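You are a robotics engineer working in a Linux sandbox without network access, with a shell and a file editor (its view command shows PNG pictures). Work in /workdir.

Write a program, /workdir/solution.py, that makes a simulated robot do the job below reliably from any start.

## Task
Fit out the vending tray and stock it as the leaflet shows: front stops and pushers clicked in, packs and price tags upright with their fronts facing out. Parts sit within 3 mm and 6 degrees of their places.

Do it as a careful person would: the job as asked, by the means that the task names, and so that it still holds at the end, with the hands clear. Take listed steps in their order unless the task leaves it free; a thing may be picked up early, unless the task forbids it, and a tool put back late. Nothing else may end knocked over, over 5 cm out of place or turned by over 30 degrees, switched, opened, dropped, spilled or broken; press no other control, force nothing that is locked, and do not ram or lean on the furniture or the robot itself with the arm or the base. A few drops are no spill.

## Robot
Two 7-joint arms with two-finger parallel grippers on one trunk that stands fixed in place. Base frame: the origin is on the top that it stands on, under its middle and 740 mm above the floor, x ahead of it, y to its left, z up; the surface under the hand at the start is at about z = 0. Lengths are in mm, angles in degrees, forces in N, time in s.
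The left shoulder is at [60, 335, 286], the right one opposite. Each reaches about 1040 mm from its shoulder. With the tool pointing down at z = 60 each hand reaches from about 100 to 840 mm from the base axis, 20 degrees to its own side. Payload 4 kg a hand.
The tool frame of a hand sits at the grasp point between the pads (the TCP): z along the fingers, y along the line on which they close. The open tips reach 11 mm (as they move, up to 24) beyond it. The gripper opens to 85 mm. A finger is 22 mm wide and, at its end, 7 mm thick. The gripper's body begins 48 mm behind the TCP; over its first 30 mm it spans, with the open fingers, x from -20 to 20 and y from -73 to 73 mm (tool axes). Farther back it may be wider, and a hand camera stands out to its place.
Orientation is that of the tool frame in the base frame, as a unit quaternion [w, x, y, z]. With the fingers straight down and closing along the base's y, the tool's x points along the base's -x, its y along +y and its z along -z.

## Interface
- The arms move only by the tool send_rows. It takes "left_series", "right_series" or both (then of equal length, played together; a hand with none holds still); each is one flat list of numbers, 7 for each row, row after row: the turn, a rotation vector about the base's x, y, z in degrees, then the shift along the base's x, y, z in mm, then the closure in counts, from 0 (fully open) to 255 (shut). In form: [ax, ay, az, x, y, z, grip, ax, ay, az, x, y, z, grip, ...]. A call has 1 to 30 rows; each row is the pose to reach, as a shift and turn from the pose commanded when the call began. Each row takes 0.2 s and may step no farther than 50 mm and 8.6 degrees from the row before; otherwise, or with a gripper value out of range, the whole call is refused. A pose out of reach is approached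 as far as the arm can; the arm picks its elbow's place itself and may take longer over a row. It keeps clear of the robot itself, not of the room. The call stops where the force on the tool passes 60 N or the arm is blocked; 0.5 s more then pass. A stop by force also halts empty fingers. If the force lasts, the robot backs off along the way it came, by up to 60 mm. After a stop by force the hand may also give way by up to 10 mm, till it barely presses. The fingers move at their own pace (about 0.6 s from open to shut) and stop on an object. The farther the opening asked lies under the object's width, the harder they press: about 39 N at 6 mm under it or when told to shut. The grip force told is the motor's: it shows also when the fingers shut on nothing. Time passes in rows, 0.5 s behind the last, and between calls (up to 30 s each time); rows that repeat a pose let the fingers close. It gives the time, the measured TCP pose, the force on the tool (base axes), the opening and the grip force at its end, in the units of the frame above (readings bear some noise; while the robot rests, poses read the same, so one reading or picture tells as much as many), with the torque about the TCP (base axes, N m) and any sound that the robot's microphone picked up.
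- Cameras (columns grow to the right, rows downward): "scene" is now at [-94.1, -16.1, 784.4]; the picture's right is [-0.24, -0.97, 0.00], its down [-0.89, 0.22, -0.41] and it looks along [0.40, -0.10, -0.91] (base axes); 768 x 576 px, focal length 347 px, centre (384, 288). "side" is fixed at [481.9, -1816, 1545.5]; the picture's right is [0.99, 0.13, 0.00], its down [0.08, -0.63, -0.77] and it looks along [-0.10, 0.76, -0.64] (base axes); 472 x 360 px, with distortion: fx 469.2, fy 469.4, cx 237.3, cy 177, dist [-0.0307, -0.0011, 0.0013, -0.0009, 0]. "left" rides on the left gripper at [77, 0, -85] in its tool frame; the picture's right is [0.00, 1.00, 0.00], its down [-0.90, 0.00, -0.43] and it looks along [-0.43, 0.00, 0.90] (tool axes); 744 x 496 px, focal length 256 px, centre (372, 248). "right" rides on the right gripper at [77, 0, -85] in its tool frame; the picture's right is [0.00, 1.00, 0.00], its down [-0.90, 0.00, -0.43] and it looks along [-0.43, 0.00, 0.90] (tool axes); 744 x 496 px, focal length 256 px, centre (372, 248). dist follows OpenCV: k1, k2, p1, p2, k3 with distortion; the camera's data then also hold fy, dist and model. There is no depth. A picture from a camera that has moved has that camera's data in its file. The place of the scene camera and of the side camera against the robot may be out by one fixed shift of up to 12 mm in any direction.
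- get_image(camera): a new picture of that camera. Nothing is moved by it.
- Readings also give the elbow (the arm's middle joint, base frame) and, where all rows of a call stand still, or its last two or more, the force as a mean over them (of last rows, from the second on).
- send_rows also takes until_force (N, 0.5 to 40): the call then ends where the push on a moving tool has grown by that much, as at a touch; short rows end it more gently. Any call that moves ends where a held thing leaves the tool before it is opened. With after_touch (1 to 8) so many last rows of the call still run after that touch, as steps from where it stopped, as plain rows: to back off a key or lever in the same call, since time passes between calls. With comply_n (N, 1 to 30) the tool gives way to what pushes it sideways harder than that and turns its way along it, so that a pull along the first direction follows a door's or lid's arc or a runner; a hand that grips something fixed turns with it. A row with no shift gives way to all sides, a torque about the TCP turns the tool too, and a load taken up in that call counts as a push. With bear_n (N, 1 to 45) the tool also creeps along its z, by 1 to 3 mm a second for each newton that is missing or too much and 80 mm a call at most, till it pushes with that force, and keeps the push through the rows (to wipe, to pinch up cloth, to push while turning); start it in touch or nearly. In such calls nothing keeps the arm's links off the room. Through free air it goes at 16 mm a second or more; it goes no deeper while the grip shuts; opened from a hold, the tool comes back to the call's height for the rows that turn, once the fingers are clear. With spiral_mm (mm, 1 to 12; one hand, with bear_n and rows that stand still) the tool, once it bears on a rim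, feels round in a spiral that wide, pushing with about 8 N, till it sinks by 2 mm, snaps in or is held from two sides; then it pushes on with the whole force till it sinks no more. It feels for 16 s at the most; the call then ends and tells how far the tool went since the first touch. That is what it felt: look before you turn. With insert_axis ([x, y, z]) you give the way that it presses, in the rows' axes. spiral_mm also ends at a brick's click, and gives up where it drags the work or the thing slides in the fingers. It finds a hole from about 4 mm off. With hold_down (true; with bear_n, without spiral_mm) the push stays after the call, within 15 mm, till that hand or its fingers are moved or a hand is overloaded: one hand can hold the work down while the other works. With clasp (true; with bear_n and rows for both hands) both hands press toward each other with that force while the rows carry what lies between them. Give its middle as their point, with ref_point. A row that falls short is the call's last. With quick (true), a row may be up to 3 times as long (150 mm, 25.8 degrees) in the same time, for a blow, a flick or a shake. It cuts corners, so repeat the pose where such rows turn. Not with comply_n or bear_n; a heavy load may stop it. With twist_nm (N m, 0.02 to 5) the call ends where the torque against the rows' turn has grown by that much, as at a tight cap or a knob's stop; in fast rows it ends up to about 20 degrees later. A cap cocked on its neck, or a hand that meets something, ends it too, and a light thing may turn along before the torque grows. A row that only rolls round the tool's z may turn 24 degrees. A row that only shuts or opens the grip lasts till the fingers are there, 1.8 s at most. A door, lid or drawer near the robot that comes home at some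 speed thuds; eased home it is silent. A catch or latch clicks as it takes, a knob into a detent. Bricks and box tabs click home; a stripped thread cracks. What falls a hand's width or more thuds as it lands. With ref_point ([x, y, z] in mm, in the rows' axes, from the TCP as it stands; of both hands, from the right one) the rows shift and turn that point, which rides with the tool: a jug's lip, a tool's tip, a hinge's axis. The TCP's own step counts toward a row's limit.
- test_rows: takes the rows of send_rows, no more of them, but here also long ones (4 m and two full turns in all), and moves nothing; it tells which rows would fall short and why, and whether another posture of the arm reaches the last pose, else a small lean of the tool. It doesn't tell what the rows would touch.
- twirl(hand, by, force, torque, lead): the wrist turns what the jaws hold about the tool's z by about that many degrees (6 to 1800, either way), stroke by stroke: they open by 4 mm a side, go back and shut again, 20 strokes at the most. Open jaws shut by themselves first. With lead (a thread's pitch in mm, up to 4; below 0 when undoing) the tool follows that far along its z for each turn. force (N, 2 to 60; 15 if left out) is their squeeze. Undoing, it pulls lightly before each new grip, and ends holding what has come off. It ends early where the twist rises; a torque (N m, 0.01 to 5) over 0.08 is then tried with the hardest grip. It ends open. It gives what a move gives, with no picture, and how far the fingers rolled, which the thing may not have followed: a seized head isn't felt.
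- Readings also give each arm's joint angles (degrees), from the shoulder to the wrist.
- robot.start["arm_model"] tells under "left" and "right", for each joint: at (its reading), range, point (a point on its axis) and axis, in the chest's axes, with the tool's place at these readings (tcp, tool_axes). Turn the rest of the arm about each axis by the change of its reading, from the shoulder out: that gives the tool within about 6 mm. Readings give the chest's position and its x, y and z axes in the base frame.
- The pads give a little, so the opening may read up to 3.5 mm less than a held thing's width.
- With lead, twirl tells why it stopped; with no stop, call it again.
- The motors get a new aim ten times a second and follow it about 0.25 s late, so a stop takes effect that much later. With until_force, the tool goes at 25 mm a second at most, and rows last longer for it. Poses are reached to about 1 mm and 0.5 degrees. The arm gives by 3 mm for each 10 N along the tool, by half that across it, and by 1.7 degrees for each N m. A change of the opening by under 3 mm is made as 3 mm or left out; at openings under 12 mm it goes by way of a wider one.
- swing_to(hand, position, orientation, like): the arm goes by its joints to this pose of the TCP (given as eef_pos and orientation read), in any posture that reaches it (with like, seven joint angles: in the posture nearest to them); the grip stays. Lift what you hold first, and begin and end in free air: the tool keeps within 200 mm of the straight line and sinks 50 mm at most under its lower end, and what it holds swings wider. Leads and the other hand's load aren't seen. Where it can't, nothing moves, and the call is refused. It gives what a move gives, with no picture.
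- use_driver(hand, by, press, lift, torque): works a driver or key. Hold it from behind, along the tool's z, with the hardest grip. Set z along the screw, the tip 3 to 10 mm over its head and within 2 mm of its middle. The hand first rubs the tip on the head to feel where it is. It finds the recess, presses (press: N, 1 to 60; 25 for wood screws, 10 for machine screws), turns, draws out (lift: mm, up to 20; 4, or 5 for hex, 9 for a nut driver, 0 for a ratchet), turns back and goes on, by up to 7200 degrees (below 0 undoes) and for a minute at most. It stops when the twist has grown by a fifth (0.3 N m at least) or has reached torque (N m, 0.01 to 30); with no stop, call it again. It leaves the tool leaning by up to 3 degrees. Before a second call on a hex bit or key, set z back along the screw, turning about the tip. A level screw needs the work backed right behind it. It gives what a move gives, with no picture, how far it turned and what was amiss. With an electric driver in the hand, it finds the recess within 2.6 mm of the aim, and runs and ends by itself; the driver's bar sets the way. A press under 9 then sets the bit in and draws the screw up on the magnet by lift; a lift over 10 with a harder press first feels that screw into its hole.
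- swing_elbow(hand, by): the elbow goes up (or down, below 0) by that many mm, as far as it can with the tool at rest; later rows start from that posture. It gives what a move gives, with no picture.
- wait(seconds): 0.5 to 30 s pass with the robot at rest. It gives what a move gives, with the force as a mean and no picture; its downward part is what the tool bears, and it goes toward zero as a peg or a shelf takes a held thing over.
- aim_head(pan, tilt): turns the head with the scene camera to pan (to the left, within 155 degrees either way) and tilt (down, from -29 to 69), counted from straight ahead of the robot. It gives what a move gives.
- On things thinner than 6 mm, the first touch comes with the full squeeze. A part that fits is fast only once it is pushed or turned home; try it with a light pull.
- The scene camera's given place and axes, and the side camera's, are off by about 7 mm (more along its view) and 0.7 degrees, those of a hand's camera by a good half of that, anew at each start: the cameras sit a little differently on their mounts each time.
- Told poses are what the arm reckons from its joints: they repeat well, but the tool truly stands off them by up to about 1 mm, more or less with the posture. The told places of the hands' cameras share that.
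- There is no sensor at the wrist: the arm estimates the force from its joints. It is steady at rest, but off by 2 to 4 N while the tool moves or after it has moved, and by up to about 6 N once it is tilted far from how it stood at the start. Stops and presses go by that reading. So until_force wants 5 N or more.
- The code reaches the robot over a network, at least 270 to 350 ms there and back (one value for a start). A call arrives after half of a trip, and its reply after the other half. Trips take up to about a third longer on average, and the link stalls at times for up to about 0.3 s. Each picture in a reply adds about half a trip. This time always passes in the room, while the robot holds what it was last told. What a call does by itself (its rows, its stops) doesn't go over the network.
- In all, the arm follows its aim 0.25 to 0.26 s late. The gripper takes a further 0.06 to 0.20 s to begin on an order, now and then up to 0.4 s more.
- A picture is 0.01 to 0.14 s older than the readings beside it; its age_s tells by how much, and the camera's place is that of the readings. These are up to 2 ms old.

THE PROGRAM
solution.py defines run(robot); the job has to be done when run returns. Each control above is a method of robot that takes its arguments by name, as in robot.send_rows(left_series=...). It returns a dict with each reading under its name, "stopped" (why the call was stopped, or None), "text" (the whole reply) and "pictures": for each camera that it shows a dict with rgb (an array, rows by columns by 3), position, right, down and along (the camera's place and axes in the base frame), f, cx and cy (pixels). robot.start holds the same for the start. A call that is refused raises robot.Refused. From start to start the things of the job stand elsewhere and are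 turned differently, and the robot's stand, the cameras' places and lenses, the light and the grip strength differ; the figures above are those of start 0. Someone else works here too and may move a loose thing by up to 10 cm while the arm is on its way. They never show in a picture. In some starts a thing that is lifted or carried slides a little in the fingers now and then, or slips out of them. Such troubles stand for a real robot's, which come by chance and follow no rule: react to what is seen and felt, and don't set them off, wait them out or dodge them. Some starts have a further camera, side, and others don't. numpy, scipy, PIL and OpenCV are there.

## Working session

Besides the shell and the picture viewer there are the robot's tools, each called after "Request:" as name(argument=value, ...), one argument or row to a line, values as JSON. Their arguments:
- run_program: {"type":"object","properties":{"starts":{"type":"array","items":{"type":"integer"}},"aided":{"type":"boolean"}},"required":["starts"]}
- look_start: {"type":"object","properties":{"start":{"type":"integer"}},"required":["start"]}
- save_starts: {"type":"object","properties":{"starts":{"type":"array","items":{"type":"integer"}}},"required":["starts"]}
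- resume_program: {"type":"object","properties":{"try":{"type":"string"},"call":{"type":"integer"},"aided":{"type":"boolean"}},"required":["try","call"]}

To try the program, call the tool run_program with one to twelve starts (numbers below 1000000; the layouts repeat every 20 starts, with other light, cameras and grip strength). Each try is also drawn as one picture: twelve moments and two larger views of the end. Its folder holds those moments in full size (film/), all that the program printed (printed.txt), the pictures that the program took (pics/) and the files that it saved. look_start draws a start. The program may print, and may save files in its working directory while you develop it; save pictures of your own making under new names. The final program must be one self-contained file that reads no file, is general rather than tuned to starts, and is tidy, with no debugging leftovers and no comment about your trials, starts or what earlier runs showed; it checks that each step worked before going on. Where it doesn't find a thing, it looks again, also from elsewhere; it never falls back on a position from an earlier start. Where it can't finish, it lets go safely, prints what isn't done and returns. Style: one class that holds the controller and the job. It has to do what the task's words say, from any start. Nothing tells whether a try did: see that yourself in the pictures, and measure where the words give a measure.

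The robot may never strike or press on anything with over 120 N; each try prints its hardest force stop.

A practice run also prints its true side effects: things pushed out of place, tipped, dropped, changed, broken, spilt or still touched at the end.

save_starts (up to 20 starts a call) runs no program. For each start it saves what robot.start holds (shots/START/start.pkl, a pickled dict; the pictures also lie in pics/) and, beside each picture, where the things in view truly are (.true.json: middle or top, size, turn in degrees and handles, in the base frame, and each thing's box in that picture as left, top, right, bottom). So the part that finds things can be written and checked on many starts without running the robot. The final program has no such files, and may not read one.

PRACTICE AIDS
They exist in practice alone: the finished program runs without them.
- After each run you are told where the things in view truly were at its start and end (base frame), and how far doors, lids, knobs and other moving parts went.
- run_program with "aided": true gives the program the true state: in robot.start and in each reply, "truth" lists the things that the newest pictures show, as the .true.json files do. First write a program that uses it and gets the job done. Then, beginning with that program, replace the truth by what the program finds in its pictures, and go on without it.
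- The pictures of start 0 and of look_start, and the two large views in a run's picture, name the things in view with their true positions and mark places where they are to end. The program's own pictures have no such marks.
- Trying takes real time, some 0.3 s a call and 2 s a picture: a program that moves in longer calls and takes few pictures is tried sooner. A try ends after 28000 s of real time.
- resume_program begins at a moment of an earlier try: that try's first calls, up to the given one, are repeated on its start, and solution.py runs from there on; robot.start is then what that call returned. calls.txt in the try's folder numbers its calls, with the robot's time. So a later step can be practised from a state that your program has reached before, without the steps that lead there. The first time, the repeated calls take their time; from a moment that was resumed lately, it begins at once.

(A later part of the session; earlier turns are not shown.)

View /workdir/runs/009_start6/film.png

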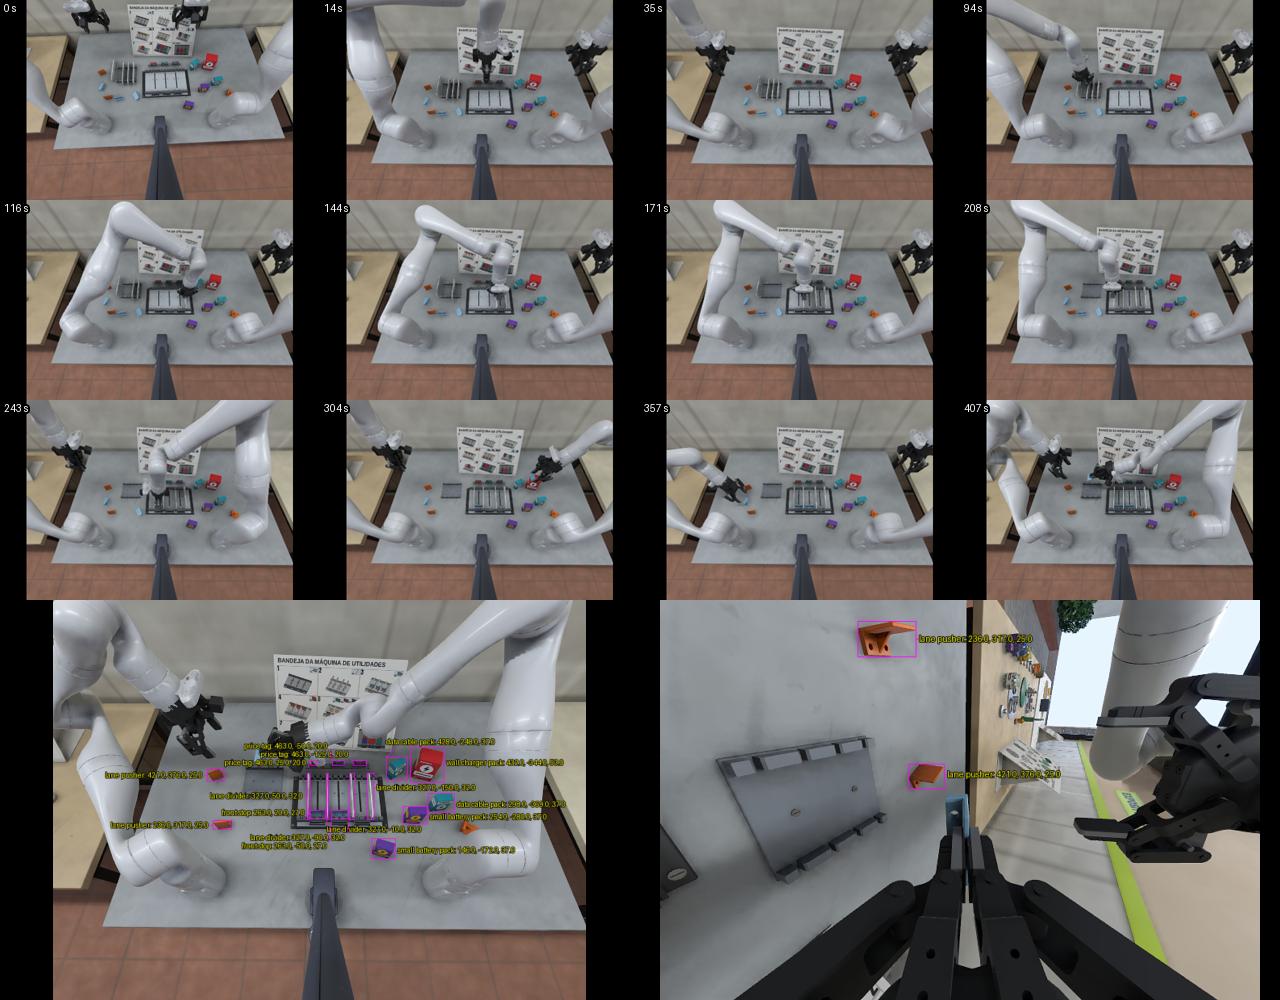

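```bash
cd /workdir && ls && wc -l src/*.py foot.py && cat build.sh && cat src/a_*.py src/b_*.py
```

```text
__pycache__
ba.py
base.py
build.sh
cal.pkl
dev.py
e1.py
e2.py
e3.py
e4.py
e5.py
ed.py
foot.py
gs.py
lg.sh
lst.py
mk.sh
mont.py
o1.py
o2.py
o3.py
o4.py
o5.py
pics
r5.py
runs
rv.py
shots
solution.py
src
start0
sv.py
t1.py
t2.py
t3.py
tray_views.pkl
v1.py
x003l.npy
x004r.npy
  129 src/a_geom.py
  255 src/b_shapes.py
  205 src/c_vision.py
  337 src/d_parts.py
  198 src/e_plan.py
  564 src/f_job.py
   78 foot.py
 1766 total
#!/bin/bash
# build.sh            -> final file ; build.sh dev [ONLY-expr] [resume.pkl]
cd /workdir; cat src/[a-f]_*.py > solution.py
if [ "$1" = dev ]; then cat foot.py >> solution.py; echo "ONLY = ${2:-None}" >> solution.py
  if [ -n "$3" ]; then python3 -c "print('RESUME =',open('$3','rb').read())" >> solution.py; else echo "RESUME = None" >> solution.py; fi; fi
python3 -m py_compile solution.py
"""Fits out the vending tray and stocks it as the leaflet shows.

Lengths are in mm and angles in degrees; a pose is a 4 x 4 matrix. A part's frame has its origin in
the middle of its underside, x along the lanes (its front faces -x) and z up. The tray's frame lies
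on the table under the middle of the three stripes.
"""
import itertools
from types import SimpleNamespace as Record

import cv2
import numpy as np
from scipy.ndimage import percentile_filter
from scipy.optimize import least_squares
from scipy.spatial import ConvexHull
from scipy.spatial.transform import Rotation

SIDE = {"left": 1, "right": -1}
OTHER = {"left": "right", "right": "left"}
X, Y, Z = np.eye(3)


# ---------------------------------------------------------------- poses

def turn(axis, degrees):
    """Pose (or stack of poses) that turns about the x, y or z axis."""
    angle = np.radians(np.asarray(degrees, float))
    i, j = {"x": (1, 2), "y": (2, 0), "z": (0, 1)}[axis]
    pose = np.tile(np.eye(4), angle.shape + (1, 1))
    pose[..., i, i] = pose[..., j, j] = np.cos(angle)
    pose[..., j, i] = np.sin(angle)
    pose[..., i, j] = -np.sin(angle)
    return pose


def shift(x=0.0, y=0.0, z=0.0):
    pose = np.eye(4)
    pose[:3, 3] = x, y, z
    return pose


def small_move(move):
    """Pose from a shift and a rotation vector."""
    pose = shift(*move[:3])
    pose[:3, :3] = cv2.Rodrigues(np.radians(np.asarray(move[3:6], float)))[0]
    return pose


def inverse(pose):
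    return np.linalg.inv(pose)


def apply(pose, points):
    return np.asarray(points, float) @ pose[:3, :3].T + pose[:3, 3]


def unit(vectors):
    return vectors / (np.linalg.norm(vectors, axis=-1, keepdims=True) + 1e-12)


def wrap(degrees):
    return (degrees + 180.0) % 360.0 - 180.0


def turn_between(a, b):
    """Rotation vector, about the base's axes, that takes pose a to pose b."""
    return Rotation.from_matrix(b[:3, :3] @ a[:3, :3].T).as_rotvec(degrees=True)


def apart(a, b):
    """Distance and angle between two poses."""
    return np.linalg.norm(a[:3, 3] - b[:3, 3]), np.linalg.norm(turn_between(a, b))


def between(a, b, share):
    pose = small_move(np.r_[0, 0, 0, share * turn_between(a, b)]) @ a
    pose[:3, 3] = a[:3, 3] + share * (b[:3, 3] - a[:3, 3])
    return pose


def raised(pose, height):
    return shift(z=height) @ pose


def pointing_down(x, y, z, yaw=0.0):
    """Tool pose with the fingers straight down; at yaw 0 the hand camera looks forward."""
    return shift(x, y, z) @ turn("z", yaw) @ turn("y", 180)


# ---------------------------------------------------------------- arm

UPPER_ARM, FOREARM, HAND_LENGTH = 421.0, 314.5, 309.5
SWIVELS = np.array([10.0, -5.0, 25.0, -20.0, 40.0])


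def euler_zyz(pose):
    return (np.degrees(np.arctan2(pose[..., 1, 2], pose[..., 0, 2])),
            np.degrees(np.arccos(np.clip(pose[..., 2, 2], -1, 1))),
            np.degrees(np.arctan2(pose[..., 2, 1], -pose[..., 2, 0])))


def arm_postures(shoulder, side, tool, swivel):
    """Joint angles, elbow and wrist for tool poses; swivel leans the elbow outward from upright."""
    wrist = tool[..., :3, 3] - HAND_LENGTH * tool[..., :3, 2]
    line = wrist - shoulder
    span = np.linalg.norm(line, axis=-1)
    at_shoulder, at_wrist = (
        np.degrees(np.arccos(np.clip((a * a + span ** 2 - b * b) / (2 * a * span), -1, 1)))
        for a, b in ((UPPER_ARM, FOREARM), (FOREARM, UPPER_ARM)))
    plane = (turn("z", np.degrees(np.arctan2(line[..., 1], line[..., 0])))
             @ turn("y", -np.degrees(np.arcsin(line[..., 2] / span))) @ turn("x", -side * swivel))
    upper = plane @ turn("y", 90 - at_shoulder)
    j1, j2, j3 = euler_zyz(upper)
    back = np.where(np.abs(j3) > 90, 180.0, 0.0)
    j1, j2, j3 = wrap(j1 + back), np.where(back > 0, -j2, j2), wrap(j3 + back)
    j5, j6, j7 = euler_zyz(np.swapaxes(plane @ turn("y", 90 + at_wrist), -1, -2) @ tool)
    joints = np.stack(np.broadcast_arrays(
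        -side * j1, j2, side * j3, at_shoulder + at_wrist, side * j5, j6, side * wrap(j7 + 180)), -1)
    elbow = shoulder + UPPER_ARM * upper[..., :3, 2]
    return joints, elbow, np.broadcast_to(wrist, elbow.shape)


def strain(joints, swivel):
    """How awkward postures are; infinite where a joint is at or near its end."""
    room = np.stack([170 - np.abs(joints[..., 0]), 115 - np.abs(joints[..., 1]),
                     2 * (141 - joints[..., 3]), joints[..., 3] - 20, 160 - np.abs(joints[..., 4]),
                     2 * (111 - joints[..., 5]), 2 * (joints[..., 5] - 12),
                     168 - np.abs(joints[..., 6])], -1)
    cost = ((swivel - 10) / 45) ** 2 + np.sum(np.clip(1 - room / 25, 0, 1) ** 2, -1)
    return np.where(room.min(-1) > 0, cost, np.inf)


# ---------------------------------------------------------------- shapes

CORNERS = np.array(list(itertools.product((-1.0, 1.0), repeat=3)))
NO_BOXES = np.zeros((0, 4, 4))


def block(x, y, z, pose=np.eye(4)):
    """A box from three (low, high) spans, as its middle pose with the half sizes in the last row."""
    spans = np.array([x, y, z], float)
    box = pose @ shift(*spans.mean(1))
    box[3, :3] = np.abs(spans[:, 1] - spans[:, 0]) / 2
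    return box


def placed(pose, boxes):
    """Boxes moved by a pose; a stack of poses gives a stack of sets."""
    pose = np.asarray(pose)[..., None, :, :]
    moved = np.broadcast_to(boxes, np.broadcast_shapes(pose.shape, boxes.shape)).copy()
    moved[..., :3, :] = pose[..., :3, :3] @ boxes[..., :3, :]
    moved[..., :3, 3] += pose[..., :3, 3]
    return moved


def grown(boxes, margin):
    boxes = boxes.copy()
    boxes[..., 3, :3] += margin
    return boxes


def corners(boxes):
    local = CORNERS * boxes[..., None, 3, :3]
    return local @ np.swapaxes(boxes[..., :3, :3], -1, -2) + boxes[..., None, :3, 3]


def box_distance(points, boxes):
    """Distance of each point to each box; negative inside."""
    local = np.einsum("...mi,mij->...mj", points[..., None, :] - boxes[:, :3, 3], boxes[:, :3, :3])
    out = np.abs(local) - boxes[:, 3, :3]
    return np.linalg.norm(np.maximum(out, 0), axis=-1) + np.minimum(out.max(-1), 0)


def clearance(moving, fixed, enough=30.0):
    """Least gap, by separating axes, from each of a stack of box sets to a fixed set of boxes."""
    sets = moving.reshape(-1, *moving.shape[-3:])
    gaps = np.full(len(sets), enough)
    rough = box_distance(sets[..., :3, 3], fixed) - np.linalg.norm(sets[..., 3, :3], axis=-1)[..., None]
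    which, i, j = np.nonzero(rough < enough)
    if len(which):
        a, b = sets[which, i], fixed[j]
        axes_a, axes_b = np.swapaxes(a[:, :3, :3], 1, 2), np.swapaxes(b[:, :3, :3], 1, 2)
        across = np.cross(axes_a[:, :, None], axes_b[:, None]).reshape(-1, 9, 3)
        axes = np.concatenate([axes_a, axes_b, unit(across)], 1)
        gap = (np.abs(axes @ (a[:, :3, 3:] - b[:, :3, 3:]))
               - np.abs(axes @ a[:, :3, :3]) @ a[:, 3, :3, None]
               - np.abs(axes @ b[:, :3, :3]) @ b[:, 3, :3, None])[..., 0]
        gap[np.linalg.norm(axes, axis=-1) < 0.5] = -np.inf
        np.minimum.at(gaps, which, gap.max(1))
    return gaps.reshape(moving.shape[:-3])


def box_hits(origin, rays, boxes):
    """Distance along each ray to the first box that it meets."""
    middles = boxes[:, :3, 3] - origin
    miss = np.sum(middles ** 2, 1) - np.maximum(rays @ middles.T, 0) ** 2
    depth = np.full(len(rays), np.inf)
    for box in boxes[np.any(miss < np.sum(boxes[:, 3, :3] ** 2, 1), 0)]:
        start, way = (origin - box[:3, 3]) @ box[:3, :3], box[:3, :3].T @ rays.T + 1e-12
        a, b = (-box[3, :3] - start)[:, None] / way, (box[3, :3] - start)[:, None] / way
        near, far = np.minimum(a, b).max(0), np.maximum(a, b).min(0)
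        depth = np.where((near < far) & (near > 0), np.minimum(near, depth), depth)
    return depth


def solid(points):
    """Convex piece: its planes, and its faces as rings of corners."""
    points = np.asarray(points, float)
    planes = np.unique(ConvexHull(points).equations.round(6) + 0.0, axis=0)
    faces = []
    for plane in planes:
        face = points[np.abs(points @ plane[:3] + plane[3]) < 1e-3]
        spokes = face - face.mean(0)
        faces.append(face[np.argsort(np.arctan2(np.cross(spokes[0], spokes) @ plane[:3],
                                                spokes @ spokes[0]))])
    return Record(points=points, planes=planes, faces=faces)


def prism(outline, half_width):
    return solid([(x, y, z) for x, z in outline for y in (-half_width, half_width)])


def slab(x, half_width, z):
    return prism([(x[0], z[0]), (x[1], z[0]), (x[1], z[1]), (x[0], z[1])], half_width)


def inside(pieces, points):
    return np.any([np.all(points @ p.planes[:, :3].T + p.planes[:, 3] < 0, -1) for p in pieces], 0)


def piece_hits(origin, rays, pieces):
    """Distance along each ray to the first piece that it meets, and the normal of the face met."""
    depth, normal = np.full(len(rays), np.inf), np.zeros((len(rays), 3))
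    for piece in pieces:
        slope = piece.planes[:, :3] @ rays.T + 1e-12
        reach = -(piece.planes[:, :3] @ origin + piece.planes[:, 3])[:, None] / slope
        entries = np.where(slope < 0, reach, -np.inf)
        near = entries.max(0)
        first = (near < np.where(slope > 0, reach, np.inf).min(0)) & (near < depth) & (near > 0)
        depth[first], normal[first] = near[first], piece.planes[entries[:, first].argmax(0), :3]
    return depth, normal


def edge_samples(pieces, spacing):
    """Points along the real edges of a union of convex pieces, with their directions."""
    found = {}
    ring = np.radians(np.arange(11.0, 360.0, 22.5))[:, None]
    for face in (face for piece in pieces for face in piece.faces):
        for a, b in zip(face, np.roll(face, 1, 0)):
            count = max(3, int(np.linalg.norm(b - a) / spacing))
            along = unit(b - a)
            u = unit(np.cross(along, Z if abs(along[2]) < 0.9 else X))
            around = 0.2 * (np.cos(ring) * u + np.sin(ring) * np.cross(along, u))
            for point in a + (b - a) * ((np.arange(count) + 1.0) / (count + 1))[:, None]:
                if inside(pieces, point + around).sum() not in (8, 16):
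                    found[tuple(point.round(1))] = np.r_[point, along]
    return np.array(list(found.values()))


def resting_poses(pieces):
    """The poses in which a shape rests on a level top, upright first."""
    points = np.vstack([piece.points for piece in pieces])
    centre = np.average([piece.points.mean(0) for piece in pieces], 0,
                        [ConvexHull(piece.points).volume for piece in pieces])
    hull, poses = solid(points[ConvexHull(points).vertices]), []
    for plane in sorted(hull.planes, key=lambda plane: plane[2]):
        height = -(centre @ plane[:3] + plane[3])
        if np.all(hull.planes[:, :3] @ (centre + height * plane[:3]) + hull.planes[:, 3] < 1e-3):
            pose = np.eye(4)
            pose[:3, :3] = Rotation.align_vectors([-Z], [plane[:3]])[0].as_matrix()
            spread = apply(pose, points)
            low, high = spread.min(0), spread.max(0)
            poses.append(shift(*-(low + high)[:2] / 2, -low[2]) @ pose)
    return poses


def shape(name, pieces, holes=(), spacing=3.0, plate=False):
    """A kind of part. `alike` are the poses that leave its form unchanged."""
    points = np.vstack([piece.points for piece in pieces])
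    low, high = points.min(0), points.max(0)
    middle = (low + high) / 2
    edges = [edge_samples(pieces, spacing)]
    for x, y, z in holes:
        ring = np.radians(np.arange(0.0, 360.0, 36.0))
        c, s = np.cos(ring), np.sin(ring)
        edges.append(np.c_[x + 3 * c, y + 3 * s, z + 0 * c, -s, c, 0 * c])
    flips = [shift(*middle) @ flip @ shift(*-middle)
             for flip in (np.eye(4), turn("z", 180), turn("x", 180), turn("y", 180))]
    alike = [flip for flip in flips if np.linalg.norm(
        apply(flip, points)[:, None] - points, axis=-1).min(1).max() < 1e-3]
    rests = []
    for pose in resting_poses(pieces):
        tall = apply(pose, points)[:, 2].max()
        known = any(np.allclose((pose @ flip)[2, :3], rest[2, :3], atol=1e-3)
                    for flip in alike for rest in rests)
        if not known and not (plate and rests and tall > 10):
            rests.append(pose)
    boxes = np.array([block(*np.c_[p.points.min(0), p.points.max(0)]) for p in pieces])
    return Record(name=name, pieces=pieces, points=points, size=high - low, middle=middle,
                  edges=np.vstack(edges), alike=alike, rests=rests, boxes=boxes)


DIVIDER = shape("divider", [prism([(-81.5, 0), (81.5, 0), (81.5, 28), (69.5, 40), (-69.5, 40),
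                                   (-81.5, 28)], 2)], spacing=4.0, plate=True)
STOP = shape("front stop", [slab((-7, 7), 25, (0, 6)), slab((4, 7), 25, (6, 30))],
             [(-1.5, y, z) for y in (-13, 13) for z in (0, 6)])
PUSHER = shape("pusher", [slab((-12.5, 12.5), 20, (0, 6)), slab((-12.5, -8.5), 20, (6, 50)),
                          prism([(-8.5, 6), (10.5, 6), (-8.5, 30)], 2)],
               [(4.5, y, z) for y in (-13, 13) for z in (0, 6)])
TAG = shape("price tag", [slab((-2, 2), 21, (0, 32))], plate=True)
SMALL_PACK = shape("small pack", [slab((-12.5, 12.5), 25, (0, 74))], spacing=4.0)
LARGE_PACK = shape("large pack", [slab((-25, 25), 34, (0, 105))], spacing=5.0)


def tip_reach(gap):
    """How far the finger tips reach beyond the TCP at this opening."""
    return np.interp(gap, (12, 25, 40, 50, 60, 70, 85), (24.1, 23.7, 22.6, 21.1, 19.1, 16.4, 11.0))


def limb(a, b, half):
    """Box between two points."""
    pose = shift(*a)
    pose[:3, :3] = Rotation.align_vectors([np.subtract(b, a)], [Z])[0].as_matrix()
    return block((-half, half), (-half, half), (0, np.linalg.norm(np.subtract(b, a))), pose)


def link(a, b, half_x, half_thick):
    """Box between two (y, z) points of the tool frame."""
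    along = np.subtract(b, a)
    pose = shift(0, *a) @ turn("x", np.degrees(np.arctan2(along[1], along[0])))
    return block((-half_x, half_x), (-4, np.hypot(*along) + 4), (-half_thick, half_thick), pose)


def gripper_boxes(gap):
    """The hand in the tool frame: the two pads first, the camera and the wrist last."""
    y, z = gap / 2, tip_reach(gap)
    knuckle = np.interp(gap, (0, 50, 85), (56, 61, 62)), np.interp(gap, (0, 50, 85), (-64, -75, -87))
    finger = np.array([block((-11, 11), (y, y + 7), (z - 38, z)),
                       block((-8, 8), (y + 7, y + 11), (z - 38, z - 6)),
                       block((-14, 14), (y + 1, y + 17), (z - 50, z - 30)),
                       block((-14, 14), (y + 10, y + 31), (z - 57, z - 42)),
                       link((y + 8, z - 45), (13, -77), 20, 6),
                       link((y + 26, z - 51), knuckle, 14, 6)])
    fingers = np.stack([finger, placed(turn("z", 180), finger)], 1).reshape(-1, 4, 4)
    return np.concatenate([fingers, [
        block((-20, 20), (-25, 25), (-80, -62)), block((-20, 20), (-66, 66), (-95, -72)),
        block((-38, 38), (-40, 40), (-145, -80)), block((38, 100), (-22, 22), (-125, -80)),
        block((-46, 85), (-47, 47), (-200, -142)), block((-48, 48), (-48, 48), (-360, -200))]])


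# ---------------------------------------------------------------- the tray and what is fixed round it

PLATE = 12.0
LANES = {"purple": 70.0, "red": 0.0, "teal": -70.0}
TRAY_BOXES = np.array([
    block((-113, 84), (-154, 154), (0, 4)), block((-107, 79), (-138, 138), (0, PLATE)),
    block((-94, -80.3), (-138, 138), (0, 26)), block((64, 78), (-138, 138), (0, 26))]
    + [block((-105.4, -95.4), (y - 24, y + 24), (0, 26)) for y in LANES.values()]
    + [block((x - 2.5, x + 2.5), (y + side - 2.5, y + side + 2.5), (0, 20))
       for x in (-73.2, 10.2) for y in LANES.values() for side in (-13, 13)])
RACK, HOLDER = shift(63.6, 260), shift(128.6)
BENCH_BOXES = np.array(
    [block((-58, 58), (-67, 67), (0, 4), RACK), block((-10.5, 10.5), (-114, 114), (0, 4), HOLDER)]
    + [block((x - 5, x + 5), (-67, 67), (0, 17), RACK) for x in (-53, 53)]
    + [block((-5.5, 5.5), (y - 24, y + 24), (0, 14), HOLDER) for y in (-75, 0, 75)])
LEAFLET_BOXES = np.array([block((-6, 8), (-215, 215), (0, 302), turn("y", 30)),
                          block((-8, 6), (-215, 215), (0, 302), shift(297) @ turn("y", -30))])

SHOULDERS = {hand: np.array([60.0, 335.0 * side, 286.0]) for hand, side in SIDE.items()}
TABLE = block((-400, 900), (-900, 900), (-200, 0))
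BODY_BOXES = np.array(
    [block((-48, 48), (-48, 48), (0, 90)), block((-50, 72), (-28, 28), (70, 170)),
     limb((0, 0, 150), (-140, 0, 800), 25)]
    + [block((-46, 46), (-46, 46), (0, 330), shift(*shoulder[:2])) for shoulder in SHOULDERS.values()])

# What is printed on fronts, backs and sides: kind, middle from the top, half width and half height.
PACK_FRONTS = {
    "purple": [("text", 0.87, 0.9, 0.08), ("oval", 0.38, 0.6, 0.2), ("oval", 0.70, 0.93, 0.125)],
    "teal": [("text", 0.32, 0.7, 0.04), ("text", 0.88, 0.9, 0.05), ("panel", 0.145, 0.9, 0.115),
             ("oval", 0.585, 0.62, 0.21)],
    "red": [("text", 0.89, 0.9, 0.06), ("oval", 0.39, 0.61, 0.2), ("panel", 0.705, 0.92, 0.105)]}
PACK_BACK = [("text", 0.13, 0.6, 0.05), ("text", 0.59, 0.7, 0.04), ("panel", 0.37, 0.8, 0.16),
             ("panel", 0.78, 0.6, 0.12)]
PACK_SIDES = [("panel", 0.375, 2, 0.125)]
TAG_FRONT = [("text", 0.12, 0.9, 0.12), ("panel", 0.42, 0.88, 0.2)]
```

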